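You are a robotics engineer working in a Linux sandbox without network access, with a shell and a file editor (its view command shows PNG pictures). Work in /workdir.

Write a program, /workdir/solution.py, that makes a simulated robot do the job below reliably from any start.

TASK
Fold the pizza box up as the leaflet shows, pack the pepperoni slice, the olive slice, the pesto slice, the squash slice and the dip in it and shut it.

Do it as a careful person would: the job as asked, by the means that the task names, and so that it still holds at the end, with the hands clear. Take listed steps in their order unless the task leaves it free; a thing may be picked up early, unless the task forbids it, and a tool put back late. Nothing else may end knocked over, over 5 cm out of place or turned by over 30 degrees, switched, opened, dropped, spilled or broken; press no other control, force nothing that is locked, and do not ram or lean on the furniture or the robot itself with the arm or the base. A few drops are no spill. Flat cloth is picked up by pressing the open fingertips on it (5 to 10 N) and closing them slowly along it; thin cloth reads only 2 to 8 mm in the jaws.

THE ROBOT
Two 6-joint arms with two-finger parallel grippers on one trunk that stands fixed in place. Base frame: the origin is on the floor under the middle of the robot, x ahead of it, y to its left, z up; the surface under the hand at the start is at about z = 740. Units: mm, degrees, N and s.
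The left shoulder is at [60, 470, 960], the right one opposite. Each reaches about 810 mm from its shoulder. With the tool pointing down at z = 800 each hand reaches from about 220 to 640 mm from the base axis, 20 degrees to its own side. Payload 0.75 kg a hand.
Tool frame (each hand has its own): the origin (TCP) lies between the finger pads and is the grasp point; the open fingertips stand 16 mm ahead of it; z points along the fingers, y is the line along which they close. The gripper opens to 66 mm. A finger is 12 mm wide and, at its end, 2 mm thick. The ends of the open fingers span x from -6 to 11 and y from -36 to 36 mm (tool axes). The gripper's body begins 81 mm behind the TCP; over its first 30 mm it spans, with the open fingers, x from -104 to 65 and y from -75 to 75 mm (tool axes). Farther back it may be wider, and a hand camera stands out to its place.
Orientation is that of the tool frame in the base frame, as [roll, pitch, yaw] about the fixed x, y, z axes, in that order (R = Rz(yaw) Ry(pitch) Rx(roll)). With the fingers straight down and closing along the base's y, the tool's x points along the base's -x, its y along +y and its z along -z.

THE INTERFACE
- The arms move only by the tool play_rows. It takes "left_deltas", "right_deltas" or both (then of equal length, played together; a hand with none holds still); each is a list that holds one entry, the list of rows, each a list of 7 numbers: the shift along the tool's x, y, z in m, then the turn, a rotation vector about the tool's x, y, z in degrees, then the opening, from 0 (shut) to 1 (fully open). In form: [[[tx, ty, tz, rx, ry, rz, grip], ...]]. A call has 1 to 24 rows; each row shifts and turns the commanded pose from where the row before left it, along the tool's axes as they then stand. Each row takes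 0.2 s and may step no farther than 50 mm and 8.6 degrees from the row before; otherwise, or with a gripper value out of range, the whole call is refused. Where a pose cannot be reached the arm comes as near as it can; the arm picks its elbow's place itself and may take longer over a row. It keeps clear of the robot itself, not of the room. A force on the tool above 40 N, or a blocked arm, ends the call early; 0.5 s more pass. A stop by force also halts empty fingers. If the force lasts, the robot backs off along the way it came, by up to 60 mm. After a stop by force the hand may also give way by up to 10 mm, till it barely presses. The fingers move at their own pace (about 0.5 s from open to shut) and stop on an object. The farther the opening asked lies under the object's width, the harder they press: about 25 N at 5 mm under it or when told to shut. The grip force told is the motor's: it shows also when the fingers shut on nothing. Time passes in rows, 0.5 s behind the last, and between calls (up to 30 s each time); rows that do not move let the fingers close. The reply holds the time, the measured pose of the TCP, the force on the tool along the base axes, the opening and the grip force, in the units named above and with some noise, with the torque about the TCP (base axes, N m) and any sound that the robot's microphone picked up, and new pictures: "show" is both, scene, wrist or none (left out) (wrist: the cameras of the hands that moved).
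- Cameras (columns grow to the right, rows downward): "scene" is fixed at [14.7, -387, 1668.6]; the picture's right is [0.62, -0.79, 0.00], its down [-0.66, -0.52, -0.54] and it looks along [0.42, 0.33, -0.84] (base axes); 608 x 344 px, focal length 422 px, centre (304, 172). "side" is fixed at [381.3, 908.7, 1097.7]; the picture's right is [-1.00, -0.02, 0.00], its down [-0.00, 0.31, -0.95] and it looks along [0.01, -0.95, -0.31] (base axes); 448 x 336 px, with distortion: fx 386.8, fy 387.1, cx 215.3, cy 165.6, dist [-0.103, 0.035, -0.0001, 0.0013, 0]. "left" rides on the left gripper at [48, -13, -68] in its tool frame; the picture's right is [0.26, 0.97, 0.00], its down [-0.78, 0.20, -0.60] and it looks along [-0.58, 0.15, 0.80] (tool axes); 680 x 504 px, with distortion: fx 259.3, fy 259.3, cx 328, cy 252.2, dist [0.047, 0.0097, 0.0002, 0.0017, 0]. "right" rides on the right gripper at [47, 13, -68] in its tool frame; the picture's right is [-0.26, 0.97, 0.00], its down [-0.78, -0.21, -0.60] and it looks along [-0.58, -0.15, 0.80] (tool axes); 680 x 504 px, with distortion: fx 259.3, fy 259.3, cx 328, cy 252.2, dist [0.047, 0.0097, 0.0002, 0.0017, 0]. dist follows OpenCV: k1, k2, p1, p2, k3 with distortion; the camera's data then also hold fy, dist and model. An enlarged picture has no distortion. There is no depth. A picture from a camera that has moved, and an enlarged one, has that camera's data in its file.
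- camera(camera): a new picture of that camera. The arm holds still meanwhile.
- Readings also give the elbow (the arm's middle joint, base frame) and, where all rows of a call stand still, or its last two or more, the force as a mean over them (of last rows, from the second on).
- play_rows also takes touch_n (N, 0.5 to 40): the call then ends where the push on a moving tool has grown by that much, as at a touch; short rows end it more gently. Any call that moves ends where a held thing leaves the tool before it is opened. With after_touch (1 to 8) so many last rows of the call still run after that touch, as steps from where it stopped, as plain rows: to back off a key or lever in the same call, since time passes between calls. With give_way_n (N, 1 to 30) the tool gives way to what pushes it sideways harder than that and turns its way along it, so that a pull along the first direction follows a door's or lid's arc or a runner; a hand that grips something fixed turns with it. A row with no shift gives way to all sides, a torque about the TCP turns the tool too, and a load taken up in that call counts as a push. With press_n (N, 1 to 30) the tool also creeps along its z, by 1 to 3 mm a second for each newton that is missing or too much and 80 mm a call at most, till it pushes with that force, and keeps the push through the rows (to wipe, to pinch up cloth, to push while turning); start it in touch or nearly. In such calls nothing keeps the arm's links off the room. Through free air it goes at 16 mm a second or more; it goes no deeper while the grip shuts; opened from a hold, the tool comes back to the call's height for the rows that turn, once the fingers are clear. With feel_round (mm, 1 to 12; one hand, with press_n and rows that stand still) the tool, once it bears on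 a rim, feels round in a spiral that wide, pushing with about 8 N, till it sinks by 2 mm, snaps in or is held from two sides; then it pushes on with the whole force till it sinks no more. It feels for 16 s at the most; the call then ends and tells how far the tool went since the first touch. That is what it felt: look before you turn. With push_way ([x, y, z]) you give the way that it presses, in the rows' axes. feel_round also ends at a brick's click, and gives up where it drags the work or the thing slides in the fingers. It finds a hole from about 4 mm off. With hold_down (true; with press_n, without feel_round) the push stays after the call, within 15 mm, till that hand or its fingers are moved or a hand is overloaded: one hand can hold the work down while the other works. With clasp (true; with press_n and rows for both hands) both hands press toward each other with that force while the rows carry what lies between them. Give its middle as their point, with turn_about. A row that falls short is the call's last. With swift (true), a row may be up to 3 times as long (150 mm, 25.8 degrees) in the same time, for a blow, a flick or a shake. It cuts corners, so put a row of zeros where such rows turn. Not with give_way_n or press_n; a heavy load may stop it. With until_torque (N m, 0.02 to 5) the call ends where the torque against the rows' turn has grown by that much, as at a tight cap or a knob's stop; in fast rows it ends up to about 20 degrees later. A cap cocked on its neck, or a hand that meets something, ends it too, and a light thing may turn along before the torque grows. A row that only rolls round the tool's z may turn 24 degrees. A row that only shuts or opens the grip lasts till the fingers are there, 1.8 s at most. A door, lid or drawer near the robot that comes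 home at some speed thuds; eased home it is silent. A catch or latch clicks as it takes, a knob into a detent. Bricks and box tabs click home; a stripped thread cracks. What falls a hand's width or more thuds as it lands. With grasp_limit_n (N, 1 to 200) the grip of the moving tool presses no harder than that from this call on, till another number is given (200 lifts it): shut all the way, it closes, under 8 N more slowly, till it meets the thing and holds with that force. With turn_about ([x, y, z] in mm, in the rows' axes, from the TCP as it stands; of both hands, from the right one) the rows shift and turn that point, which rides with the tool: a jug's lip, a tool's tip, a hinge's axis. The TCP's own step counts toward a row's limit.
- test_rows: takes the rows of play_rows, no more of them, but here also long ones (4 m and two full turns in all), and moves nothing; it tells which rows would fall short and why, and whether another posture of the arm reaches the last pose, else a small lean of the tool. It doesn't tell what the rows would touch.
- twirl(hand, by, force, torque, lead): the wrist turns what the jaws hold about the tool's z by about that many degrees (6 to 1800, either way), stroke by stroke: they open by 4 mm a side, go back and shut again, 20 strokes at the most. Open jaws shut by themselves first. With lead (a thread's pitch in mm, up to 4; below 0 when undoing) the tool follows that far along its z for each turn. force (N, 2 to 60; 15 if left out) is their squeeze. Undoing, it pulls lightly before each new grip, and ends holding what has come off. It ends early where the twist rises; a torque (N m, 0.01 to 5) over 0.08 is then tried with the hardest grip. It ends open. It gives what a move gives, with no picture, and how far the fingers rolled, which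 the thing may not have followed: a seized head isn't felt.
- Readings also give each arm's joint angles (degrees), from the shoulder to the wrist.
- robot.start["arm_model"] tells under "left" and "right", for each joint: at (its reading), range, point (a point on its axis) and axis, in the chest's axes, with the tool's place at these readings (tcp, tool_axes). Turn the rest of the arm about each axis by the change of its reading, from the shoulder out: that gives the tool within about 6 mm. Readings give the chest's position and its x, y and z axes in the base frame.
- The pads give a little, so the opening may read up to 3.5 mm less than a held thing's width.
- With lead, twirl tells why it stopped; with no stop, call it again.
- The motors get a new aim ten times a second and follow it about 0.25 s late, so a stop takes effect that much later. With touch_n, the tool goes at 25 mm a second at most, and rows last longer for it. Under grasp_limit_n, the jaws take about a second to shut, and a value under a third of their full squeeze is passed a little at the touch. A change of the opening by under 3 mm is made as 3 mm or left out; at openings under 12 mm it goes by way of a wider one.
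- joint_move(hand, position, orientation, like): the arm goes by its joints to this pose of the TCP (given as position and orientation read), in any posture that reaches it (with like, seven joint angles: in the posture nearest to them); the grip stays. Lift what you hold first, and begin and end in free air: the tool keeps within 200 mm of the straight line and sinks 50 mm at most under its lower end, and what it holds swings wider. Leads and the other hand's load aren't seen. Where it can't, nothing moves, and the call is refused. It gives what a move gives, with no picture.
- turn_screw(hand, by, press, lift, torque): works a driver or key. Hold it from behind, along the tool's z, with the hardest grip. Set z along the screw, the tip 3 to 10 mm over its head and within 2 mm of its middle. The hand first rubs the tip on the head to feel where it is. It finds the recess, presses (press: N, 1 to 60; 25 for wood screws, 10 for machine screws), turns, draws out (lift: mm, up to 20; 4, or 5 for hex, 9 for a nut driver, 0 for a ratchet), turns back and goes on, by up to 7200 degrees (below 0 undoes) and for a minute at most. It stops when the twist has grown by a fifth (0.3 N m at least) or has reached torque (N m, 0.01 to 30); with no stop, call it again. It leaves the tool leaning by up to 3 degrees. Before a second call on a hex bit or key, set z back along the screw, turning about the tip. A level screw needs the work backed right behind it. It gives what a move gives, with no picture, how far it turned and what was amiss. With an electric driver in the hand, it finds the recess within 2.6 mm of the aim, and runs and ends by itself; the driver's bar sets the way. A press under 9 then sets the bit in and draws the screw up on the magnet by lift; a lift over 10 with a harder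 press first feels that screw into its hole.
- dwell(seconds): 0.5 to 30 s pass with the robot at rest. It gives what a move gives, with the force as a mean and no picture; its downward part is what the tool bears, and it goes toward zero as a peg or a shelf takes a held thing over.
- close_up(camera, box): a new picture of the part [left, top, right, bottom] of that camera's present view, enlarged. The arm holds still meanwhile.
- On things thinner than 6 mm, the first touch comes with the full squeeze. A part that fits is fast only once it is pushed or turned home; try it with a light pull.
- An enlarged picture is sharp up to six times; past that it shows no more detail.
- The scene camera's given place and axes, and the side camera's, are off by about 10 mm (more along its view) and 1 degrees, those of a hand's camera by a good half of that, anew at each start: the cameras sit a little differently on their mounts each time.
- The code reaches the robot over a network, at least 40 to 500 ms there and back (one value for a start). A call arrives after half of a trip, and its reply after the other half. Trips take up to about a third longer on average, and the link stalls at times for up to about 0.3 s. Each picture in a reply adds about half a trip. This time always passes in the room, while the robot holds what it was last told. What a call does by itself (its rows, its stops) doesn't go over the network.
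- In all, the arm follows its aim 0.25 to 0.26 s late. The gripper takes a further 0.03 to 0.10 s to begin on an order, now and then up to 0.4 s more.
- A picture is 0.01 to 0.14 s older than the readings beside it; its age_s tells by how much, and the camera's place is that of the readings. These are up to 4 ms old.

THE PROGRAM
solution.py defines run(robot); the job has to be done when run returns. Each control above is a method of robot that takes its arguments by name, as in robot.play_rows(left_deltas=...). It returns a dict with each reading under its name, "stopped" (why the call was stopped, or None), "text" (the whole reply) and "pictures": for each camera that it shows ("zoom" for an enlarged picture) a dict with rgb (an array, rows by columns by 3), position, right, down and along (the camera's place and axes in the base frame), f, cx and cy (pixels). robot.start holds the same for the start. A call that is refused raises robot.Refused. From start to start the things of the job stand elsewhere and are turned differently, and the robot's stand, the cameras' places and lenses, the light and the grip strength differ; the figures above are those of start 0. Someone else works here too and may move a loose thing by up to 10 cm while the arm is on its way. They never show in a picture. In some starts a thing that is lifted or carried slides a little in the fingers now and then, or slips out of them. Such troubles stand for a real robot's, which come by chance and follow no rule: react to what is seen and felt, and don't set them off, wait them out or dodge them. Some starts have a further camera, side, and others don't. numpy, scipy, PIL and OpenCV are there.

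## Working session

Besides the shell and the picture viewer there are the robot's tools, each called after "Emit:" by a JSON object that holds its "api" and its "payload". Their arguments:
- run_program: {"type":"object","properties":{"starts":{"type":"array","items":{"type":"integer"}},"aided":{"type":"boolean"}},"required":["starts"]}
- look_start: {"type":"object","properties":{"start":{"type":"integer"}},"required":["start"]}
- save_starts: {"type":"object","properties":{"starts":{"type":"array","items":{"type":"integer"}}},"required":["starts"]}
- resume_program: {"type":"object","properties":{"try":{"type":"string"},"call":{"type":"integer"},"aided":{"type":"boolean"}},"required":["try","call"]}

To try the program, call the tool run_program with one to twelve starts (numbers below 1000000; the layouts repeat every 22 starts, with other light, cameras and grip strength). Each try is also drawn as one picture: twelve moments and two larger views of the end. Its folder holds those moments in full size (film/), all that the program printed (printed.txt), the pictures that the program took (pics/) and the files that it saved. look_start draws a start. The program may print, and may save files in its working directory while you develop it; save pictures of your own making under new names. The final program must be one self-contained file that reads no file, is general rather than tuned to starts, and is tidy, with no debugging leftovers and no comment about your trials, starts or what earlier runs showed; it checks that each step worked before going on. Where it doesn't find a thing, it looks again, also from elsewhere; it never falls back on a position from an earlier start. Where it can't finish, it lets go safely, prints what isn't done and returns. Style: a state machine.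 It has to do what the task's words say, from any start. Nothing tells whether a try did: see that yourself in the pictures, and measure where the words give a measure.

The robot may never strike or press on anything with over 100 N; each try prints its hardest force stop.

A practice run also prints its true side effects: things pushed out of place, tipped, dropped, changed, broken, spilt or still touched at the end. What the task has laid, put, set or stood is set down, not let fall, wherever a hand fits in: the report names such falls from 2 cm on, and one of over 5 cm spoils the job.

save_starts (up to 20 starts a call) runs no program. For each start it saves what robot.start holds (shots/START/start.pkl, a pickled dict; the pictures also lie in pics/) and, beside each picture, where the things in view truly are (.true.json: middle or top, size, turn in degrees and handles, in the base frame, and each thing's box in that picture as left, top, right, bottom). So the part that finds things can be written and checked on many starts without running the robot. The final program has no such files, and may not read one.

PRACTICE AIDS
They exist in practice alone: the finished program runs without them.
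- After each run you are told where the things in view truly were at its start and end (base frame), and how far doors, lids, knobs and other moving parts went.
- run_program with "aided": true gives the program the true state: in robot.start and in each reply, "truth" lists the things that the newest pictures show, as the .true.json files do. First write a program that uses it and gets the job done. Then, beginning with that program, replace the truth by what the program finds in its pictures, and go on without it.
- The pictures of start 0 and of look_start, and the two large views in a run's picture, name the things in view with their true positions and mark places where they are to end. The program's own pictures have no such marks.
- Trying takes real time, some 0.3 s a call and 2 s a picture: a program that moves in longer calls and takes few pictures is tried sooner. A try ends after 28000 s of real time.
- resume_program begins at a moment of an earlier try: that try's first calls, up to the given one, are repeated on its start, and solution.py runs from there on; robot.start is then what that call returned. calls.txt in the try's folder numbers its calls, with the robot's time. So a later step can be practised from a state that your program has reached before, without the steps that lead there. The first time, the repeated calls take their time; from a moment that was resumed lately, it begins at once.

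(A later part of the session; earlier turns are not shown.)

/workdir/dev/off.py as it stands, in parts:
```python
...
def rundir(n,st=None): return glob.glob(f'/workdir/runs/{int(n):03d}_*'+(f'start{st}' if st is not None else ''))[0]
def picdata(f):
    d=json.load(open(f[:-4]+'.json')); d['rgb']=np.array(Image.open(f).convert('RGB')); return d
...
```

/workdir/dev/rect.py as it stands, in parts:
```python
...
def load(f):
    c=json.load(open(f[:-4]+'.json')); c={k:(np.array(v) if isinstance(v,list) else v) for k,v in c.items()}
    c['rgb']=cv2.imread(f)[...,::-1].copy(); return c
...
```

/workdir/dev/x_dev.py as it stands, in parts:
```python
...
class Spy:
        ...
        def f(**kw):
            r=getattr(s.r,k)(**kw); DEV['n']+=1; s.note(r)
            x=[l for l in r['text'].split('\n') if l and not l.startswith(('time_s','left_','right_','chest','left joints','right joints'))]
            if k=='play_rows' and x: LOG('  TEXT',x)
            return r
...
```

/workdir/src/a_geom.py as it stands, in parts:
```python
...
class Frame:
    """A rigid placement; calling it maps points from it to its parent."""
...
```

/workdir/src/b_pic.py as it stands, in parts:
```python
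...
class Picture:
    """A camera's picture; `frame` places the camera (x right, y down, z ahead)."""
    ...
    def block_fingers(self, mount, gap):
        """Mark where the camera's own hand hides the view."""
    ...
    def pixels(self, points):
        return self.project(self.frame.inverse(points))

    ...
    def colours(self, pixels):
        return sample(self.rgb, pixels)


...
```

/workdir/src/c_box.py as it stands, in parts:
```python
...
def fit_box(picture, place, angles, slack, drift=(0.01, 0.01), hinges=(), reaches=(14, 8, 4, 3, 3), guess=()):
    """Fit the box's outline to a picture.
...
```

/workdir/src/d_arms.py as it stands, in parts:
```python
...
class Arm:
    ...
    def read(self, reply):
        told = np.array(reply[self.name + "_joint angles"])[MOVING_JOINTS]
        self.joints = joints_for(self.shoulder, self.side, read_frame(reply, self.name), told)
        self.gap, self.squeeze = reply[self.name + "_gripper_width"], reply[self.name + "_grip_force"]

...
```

```bash
cd /workdir/dev; cat > /tmp/s.py <<'E'
exec(open('off.py').read())
ims=[]
for rn,pic,call in((32,'339_right',289),(23,None,263)):
    d=rundir(rn)
    if pic is None: pic=sorted(f[:-4] for f in os.listdir(d+'/pics') if f.endswith('right.png'))[-2]
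    v=pickle.load(open(d+'/v%03d.pkl'%call,'rb'))
    p=Picture(picdata(d+'/pics/'+pic+'.png'),Frame(v[0],v[1])); p.block_fingers(Frame(v[2],v[3]),v[4])
    fit=fit_box(p,Frame(v[5],v[6]),v[7],(0.3,1.5),(3,8),{n:3 for n in v[7]},(24,14,8,4,3,3))
    U,V=np.meshgrid(np.arange(-100,100,1/6),np.arange(-70,-115,-1/6))
    im=p.colours(p.pixels(fit.seen(np.stack([U,V,0*U+0.85],-1)))).clip(0,255).astype(np.uint8)
    for vv in(-85,-90,-95): im[int((-70-vv)*6),::12]=(255,0,0)
    ims.append(im); print(pic,len(fit.agree))
    prof=im[:,int(140*6):int(160*6)].mean((1,2)); print(np.c_[V[90:170:3,0],prof[90:170:3]].T.round(1))
    cv2.imwrite('/tmp/o%d.png'%rn,cv2.imread(d+'/v%03d.jpg'%call))
ims.append(np.pad(np.array(Image.open('/tmp/o32.png')),((0,0),(0,520),(0,0))))
Image.fromarray(np.vstack(ims)).save('/tmp/m.png')
E
python3 /tmp/s.py
```

```text
339_right 353
[[-85.  -85.5 -86.  -86.5 -87.  -87.5 -88.  -88.5 -89.  -89.5 -90.  -90.5 -91.  -91.5 -92.  -92.5 -93.  -93.5 -94.  -94.5 -95.  -95.5 -96.  -96.5 -97.  -97.5 -98. ]
 [ 41.   36.4  35.8  35.2  34.7  34.1  33.6  33.1  32.5  32.   36.1  31.2  30.6  29.7  28.5  26.9  25.2  24.3  25.1  28.   37.9  40.6  47.1  51.8  55.   57.1  59. ]]
307_right 51
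[[-85.  -85.5 -86.  -86.5 -87.  -87.5 -88.  -88.5 -89.  -89.5 -90.  -90.5 -91.  -91.5 -92.  -92.5 -93.  -93.5 -94.  -94.5 -95.  -95.5 -96.  -96.5 -97.  -97.5 -98. ]
 [ 76.7  75.6  75.   73.8  72.   69.6  66.8  64.1  61.8  59.9  60.1  56.1  54.8  54.5  55.   57.7  60.   62.   62.5  62.5  64.   61.9  61.4  61.   60.9  60.8  60.6]]
```

View /tmp/m.png

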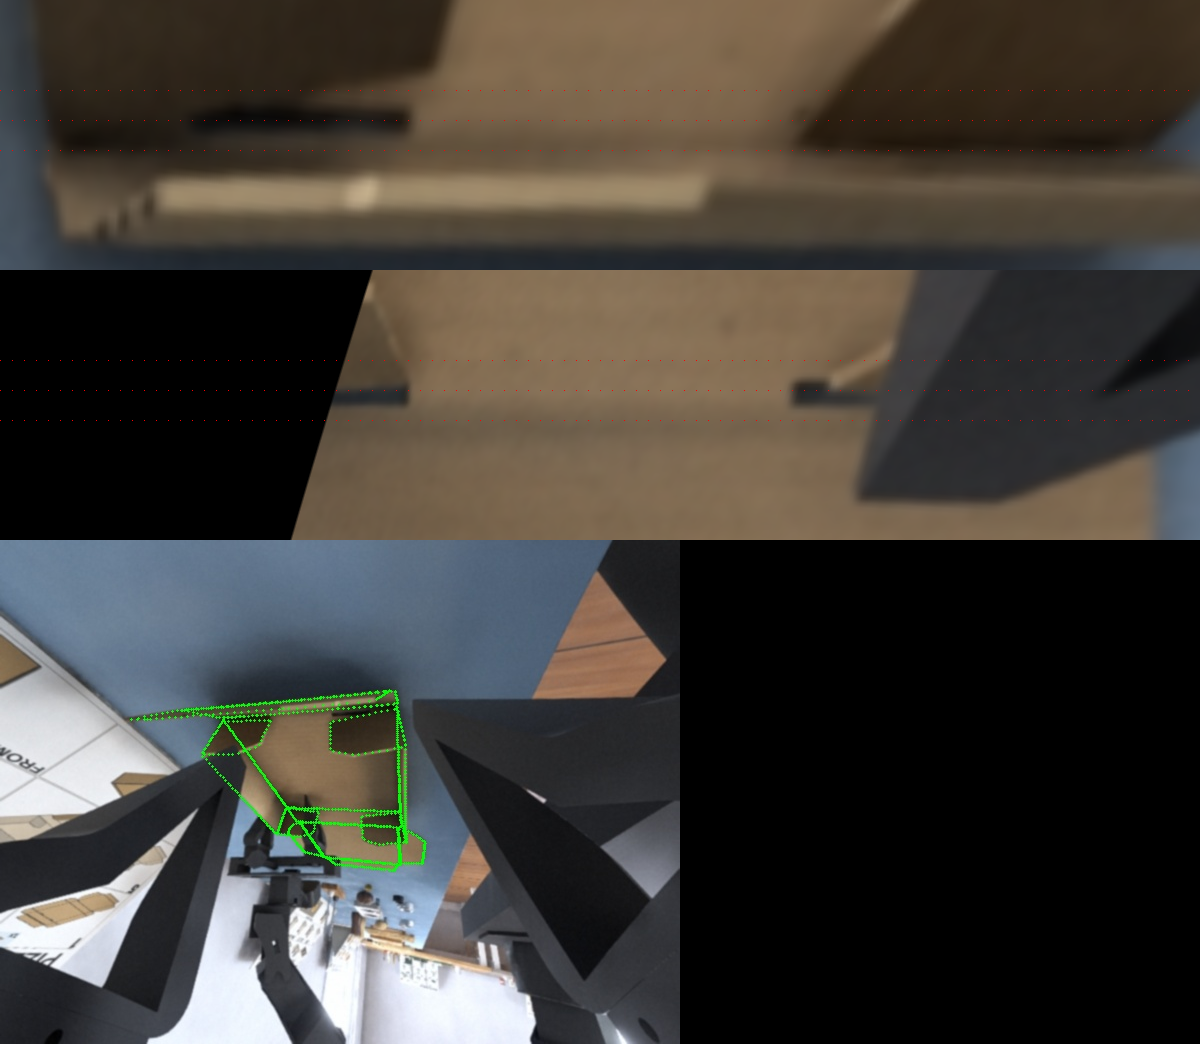

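```bash
cd /workdir; ls; ls runs | tail -5; wc -l src/*
```

```text
dev
pics
runs
shots
solution.py
src
start0
summ.py
028_start8
029_start8
030_start8
031_start8
032_start8
  125 src/a_geom.py
  112 src/b_pic.py
  184 src/c_box.py
  186 src/d_arms.py
   78 src/e_cal.py
  190 src/f_fold.py
  218 src/h_job.py
 1093 total
```

```bash
cd /workdir; cat src/a_geom.py src/d_arms.py
```

```text
"""Fold a pizza box from its flat blank, pack four slices and a dip, and shut it.

Lengths are in mm, angles in degrees, forces in N.  The box frame has its origin
in the middle of the box's floor, u across the box, v toward the lid and z up.
"""
from collections import namedtuple
from itertools import product

import cv2
import numpy as np
from scipy.optimize import least_squares
from scipy.spatial.transform import Rotation

TABLE_Z = 740.0
UP = np.array([0.0, 0.0, 1.0])


class Trouble(Exception):
    """A step cannot be completed."""


# ---------------------------------------------------------------- geometry

def sin(a):
    return np.sin(np.radians(a))


def cos(a):
    return np.cos(np.radians(a))


def norm(v):
    return float(np.linalg.norm(v))


def wrap(a, period=360.0):
    return (a + period / 2) % period - period / 2


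def turn(vector):
    return cv2.Rodrigues(np.radians(np.asarray(vector, float)))[0]


def turn_of(matrix):
    return Rotation.from_matrix(matrix).as_rotvec(degrees=True)


def rot_x(a):
    return turn([a, 0, 0])


def rot_y(a):
    return turn([0, a, 0])


def rot_z(a):
    return turn([0, 0, a])


class Frame:
    """A rigid placement; calling it maps points from it to its parent."""

    def __init__(self, axes=np.eye(3), origin=(0, 0, 0)):
        self.axes, self.origin = np.array(axes, float), np.array(origin, float)

    def __call__(self, points):
        return np.asarray(points, float) @ self.axes.T + self.origin

    def __matmul__(self, other):
        return Frame(self.axes @ other.axes, self(other.origin))

    @property
    def inverse(self):
        return Frame(self.axes.T, -self.axes.T @ self.origin)

    @property
    def yaw(self):
        return np.degrees(np.arctan2(self.axes[1, 0], self.axes[0, 0]))


# -------------------------------------------------------------- kinematics

UPPER_ARM = np.array([60.0, 0.0, 300.0])
FOREARM = 300.0
WRIST_TO_TCP = 199.7
TCP_TO_TIP = np.array([2.4, 0.0, 16.0])
OPEN = 66.0
FLANGE_TO_TOOL = rot_y(90)


def chain(shoulder, side, q):
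    """The TCP frame, and a point and the direction of each joint's axis."""
    waist = rot_z(side * q[0])
    elbow = shoulder + waist @ rot_y(q[1]) @ UPPER_ARM
    forearm = waist @ rot_y(q[1] + q[2] - 90)
    wrist = elbow + forearm[:, 0] * FOREARM
    rolled = forearm @ rot_x(side * q[3])
    axes = rolled @ rot_y(q[4]) @ rot_x(side * q[5]) @ FLANGE_TO_TOOL
    points = np.array([shoulder, shoulder, elbow, wrist, wrist, wrist])
    ways = np.array([side * UP, waist[:, 1], waist[:, 1], side * forearm[:, 0], rolled[:, 1], side * axes[:, 2]])
    return Frame(axes, wrist + axes[:, 2] * WRIST_TO_TCP), points, ways


def joints_for(shoulder, side, tcp, like):
    """The joint angles nearest to `like` that give this TCP frame."""
    wrist = tcp([0, 0, -WRIST_TO_TCP]) - shoulder
    upper, kink = norm(UPPER_ARM), np.degrees(np.arctan2(UPPER_ARM[0], UPPER_ARM[2]))
    waist = np.degrees(np.arctan2(wrist[1], wrist[0]))
    bend = np.degrees(np.arccos(np.clip((wrist @ wrist - upper**2 - FOREARM**2) / (2 * upper * FOREARM), -1, 1)))
    lean = np.degrees(np.arctan2(norm(wrist[:2]), wrist[2])
                      - np.arctan2(FOREARM * sin(bend), upper + FOREARM * cos(bend)))
    m = (rot_z(waist) @ rot_y(lean + bend - 90)).T @ tcp.axes @ FLANGE_TO_TOOL.T
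    roll, pitch, spin = np.degrees([np.arctan2(m[1, 0], -m[2, 0]), np.arccos(np.clip(m[0, 0], -1, 1)),
                                    np.arctan2(m[0, 1], m[0, 2])])
    arm = [side * waist, lean - kink, bend + kink]
    options = (np.array(arm + [side * roll, pitch, side * spin]),
               np.array(arm + [wrap(side * roll + 180), -pitch, wrap(side * spin + 180)]))
    return min(options, key=lambda q: np.abs(q - like)[3:5].sum())


def hand_axes(facing, toward=0.0, tilt=0.0):
    """Fingers down and the camera looking to azimuth `facing`, then tilted to point to azimuth `toward`."""
    return turn(np.array([sin(toward), -cos(toward), 0]) * tilt) @ rot_z(facing) @ np.diag([-1.0, 1.0, -1.0])


# ---------------------------------------------------------------- the arms

STIFFNESS = np.radians([43.0, 265.0, 227.0, 78.0, 37.0, 10.4])  # N m per degree
SAG = np.array([0.0, -0.92, -0.57, 0.0, 0.05, 0.0])  # degrees to aim past a joint's goal for its load
FRICTION = np.array([0.06, 0.7, 0.44, 0.2, 0.25, 0.3])  # degrees by which a moving joint trails
MOVING_JOINTS = [0, 1, 3, 4, 5, 6]
Way = namedtuple("Way", "tip axes jaw load contact")


def way(point, axes, gap=OPEN, finger=0, load=(0, 0, 0), jaw=None):
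    """A waypoint: one fingertip (+1, -1; 0 is their middle) is at `point` and pushes with `load`."""
    point = np.array(point, float)
    return Way(point - finger * gap / 2 * axes[:, 1], axes, gap if jaw is None else jaw, np.array(load, float), point)


def between(a, b, share):
    mixed = [x + (y - x) * share for x, y in zip(a, b)]
    mixed[1] = a.axes @ turn(turn_of(a.axes.T @ b.axes) * share)
    return Way(*mixed)


def raised(target, height):
    """The waypoint without load, at this height or its own if that is greater."""
    return way([*target.tip[:2], max(target.tip[2], height)], target.axes, target.jaw)


def read_frame(reply, hand):
    axes = Rotation.from_euler("xyz", reply[hand + "_orientation"], degrees=True).as_matrix()
    return Frame(axes, reply[hand + "_position"])


class Arm:
    """One arm, with the offsets of its joints, and aims that allow for their friction and give."""

    def __init__(self, name, start):
        self.name, self.side = name, -1.0 if name == "left" else 1.0
        model = start["arm_model"][name]
        self.shoulder = np.array(start["chest position"]) + model["point"][1]
        self.limits = np.array(model["range"])[MOVING_JOINTS].T + [[1], [-1]]
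        self.offsets, self.sense, self.lever = np.zeros(6), np.zeros(6), np.ones(6)
        self.lag = np.stack([SAG, FRICTION], 1)
        self.doubt = [np.diag([0.2**2, (0.4 * friction)**2]) for friction in FRICTION]
        self.mount = read_frame(start, name).inverse @ Picture(start["pictures"][name]).frame
        self.read(start)
        self.command = read_frame(start, name)
        self.wanted = self.joints
        self.goal = way(self.tip(), self.tcp.axes, self.gap)

    def read(self, reply):
        told = np.array(reply[self.name + "_joint angles"])[MOVING_JOINTS]
        self.joints = joints_for(self.shoulder, self.side, read_frame(reply, self.name), told)
        self.gap, self.squeeze = reply[self.name + "_gripper_width"], reply[self.name + "_grip_force"]

    def chain(self, joints):
        return chain(self.shoulder, self.side, joints)

    @property
    def tcp(self):
        return self.chain(self.joints + self.offsets)[0]

    def tip(self, finger=0):
        return self.tcp(TCP_TO_TIP + [0, finger * self.gap / 2, 0])

    def solve(self, target):
        tcp = Frame(target.axes, target.tip - target.axes @ TCP_TO_TIP)
        return np.clip(joints_for(self.shoulder, self.side, tcp, self.wanted + self.offsets) - self.offsets, *self.limits)

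    def way_at(self, joints, jaw):
        tcp = self.chain(joints + self.offsets)[0]
        return way(tcp(TCP_TO_TIP), tcp.axes, jaw)

    def aim(self, target):
        """The pose to command so that the hand gets to this waypoint."""
        joints = self.solve(target)
        _, points, ways = self.chain(joints + self.offsets)
        torque, before = ((np.cross(w.contact - points, w.load) * ways).sum(1) / 1000 for w in (target, self.goal))
        moving = np.abs(joints - self.wanted).max() > 0.02
        self.sense = np.clip(self.sense + (joints - self.wanted if moving else (torque - before) / STIFFNESS) / 0.25, -1, 1)
        self.wanted, self.goal = joints, target
        self.lever[1] = norm((points[3] - self.shoulder)[:2]) / 400
        lag = self.lever * (self.lag[:, 0] + self.lag[:, 1] * self.sense)
        return self.chain(np.clip(joints + lag + torque / STIFFNESS, *self.limits))[0]

    def learn(self):
        """Refine each joint's sag and friction from where the arm came to rest in free air."""
        error = self.wanted - self.joints
        for k in np.flatnonzero(np.abs(self.sense) == 1):
            effect, doubt = self.lever[k] * np.array([1, self.sense[k]]), self.doubt[k] + np.diag([0.1**2, 0])
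            gain = doubt @ effect / (effect @ doubt @ effect + 0.1**2)
            self.lag[k] += gain * np.clip(error[k], -1, 1)
            self.doubt[k] = doubt - np.outer(gain, effect @ doubt)
        self.sense = np.where(np.abs(error) > 0.06, np.sign(error), self.sense)

    @property
    def miss(self):
        return norm(self.tip() - self.goal.tip)

    def row(self, pose, jaw):
        step = self.command.inverse @ pose
        self.command = pose
        return [float(x) for x in (*step.origin / 1000, *turn_of(step.axes), np.clip(jaw / OPEN, 0, 1))]


class Rig:
    """Both arms and the cameras."""

    def __init__(self, robot):
        self.robot = robot
        self.left, self.right = Arm("left", robot.start), Arm("right", robot.start)
        self.arms = {"left": self.left, "right": self.right}

    def take(self, reply):
        for arm in self.arms.values():
            arm.read(reply)
        return reply

    def move(self, paths, step=25.0, swing=6.0, rest=0, by_joints=False, **options):
        """Move arms through lists of waypoints (`paths` maps arm to list), the lists in step with each other."""
        poses = {arm: [(arm.command, arm.goal.jaw)] for arm in paths}
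        for k in range(max(map(len, paths.values()))):
            legs = {arm: (arm.goal, path[min(k, len(path) - 1)], arm.wanted) for arm, path in paths.items()}
            count = max(max(norm(b.tip - a.tip) / step, norm(turn_of(a.axes.T @ b.axes)) / swing, norm(b.load - a.load) / 5,
                            np.abs(arm.solve(b) - joints).max() / 8 * by_joints, 1) for arm, (a, b, joints) in legs.items())
            count = int(np.ceil(count - 1e-6))
            for arm, (a, b, joints) in legs.items():
                end = arm.solve(b)
                for share in np.arange(1, count + 1) / count:
                    target = between(a, b, share)
                    if by_joints and share < 1:
                        target = arm.way_at(joints + (end - joints) * share, target.jaw)
                    poses[arm].append((arm.aim(target), target.jaw))
        return self.play(poses, rest, options)

    def play(self, poses, rest, options):
        rows = {arm: [] for arm in poses}
        for k in range(1, len(next(iter(poses.values())))):
            steps = {arm: path[k - 1][0].inverse @ path[k][0] for arm, path in poses.items()}
            count = int(max(max(norm(s.origin) / 48, norm(turn_of(s.axes)) / 8.4) for s in steps.values())) + 1
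            for arm, s in steps.items():
                for share in np.arange(1, count + 1) / count:
                    pose = poses[arm][k - 1][0] @ Frame(turn(turn_of(s.axes) * share), s.origin * share)
                    rows[arm].append(arm.row(pose, poses[arm][k][1]))
        for path in rows.values():
            path += [[0.0] * 6 + path[-1][6:]] * rest
        for k in range(0, len(next(iter(rows.values()))), 24):
            deltas = {arm.name + "_deltas": [path[k:k + 24]] for arm, path in rows.items()}
            reply = self.take(self.robot.play_rows(**deltas, **options))
            if reply["stopped"] or "out of reach" in reply["text"]:
                raise Trouble(f"a move was cut short: {reply['stopped'] or 'out of reach'}")
        return reply

    def jump(self, arm, target):
        """Go to a waypoint in free air by a move that also sets the commanded pose anew."""
        arm.wanted, arm.sense = arm.solve(target), np.zeros(6)
        arm.command = arm.aim(target)
        angles = Rotation.from_matrix(arm.command.axes).as_euler("xyz", degrees=True)
        self.take(self.robot.joint_move(hand=arm.name, position=arm.command.origin.tolist(), orientation=angles.tolist(),
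                                        like=np.insert(arm.wanted, 2, 0).tolist()))

    def travel(self, targets, height=100.0):
        """Take hands (`targets` maps arm to waypoint) up to a clear height, across and down."""
        paths = {}
        for arm, target in targets.items():
            top = TABLE_Z + height
            paths[arm] = [raised(arm.goal, top), raised(target, top), target]
        self.move(paths, step=40, swing=8, rest=1, by_joints=True)
        self.check(*targets)

    def check(self, *arms):
        for arm in arms:
            if arm.miss > 25:
                raise Trouble(f"the {arm.name} hand did not get to its place")
            arm.learn()

    def settle(self, arm, within=1.0):
        for _ in range(3):
            if arm.miss > within:
                self.move({arm: [arm.goal]}, rest=1)
                self.check(arm)

    def look(self, arm):
        picture = Picture(self.robot.camera(camera=arm.name)["pictures"][arm.name], arm.tcp @ arm.mount)
        picture.block_fingers(arm.mount, arm.gap)
        return picture
```

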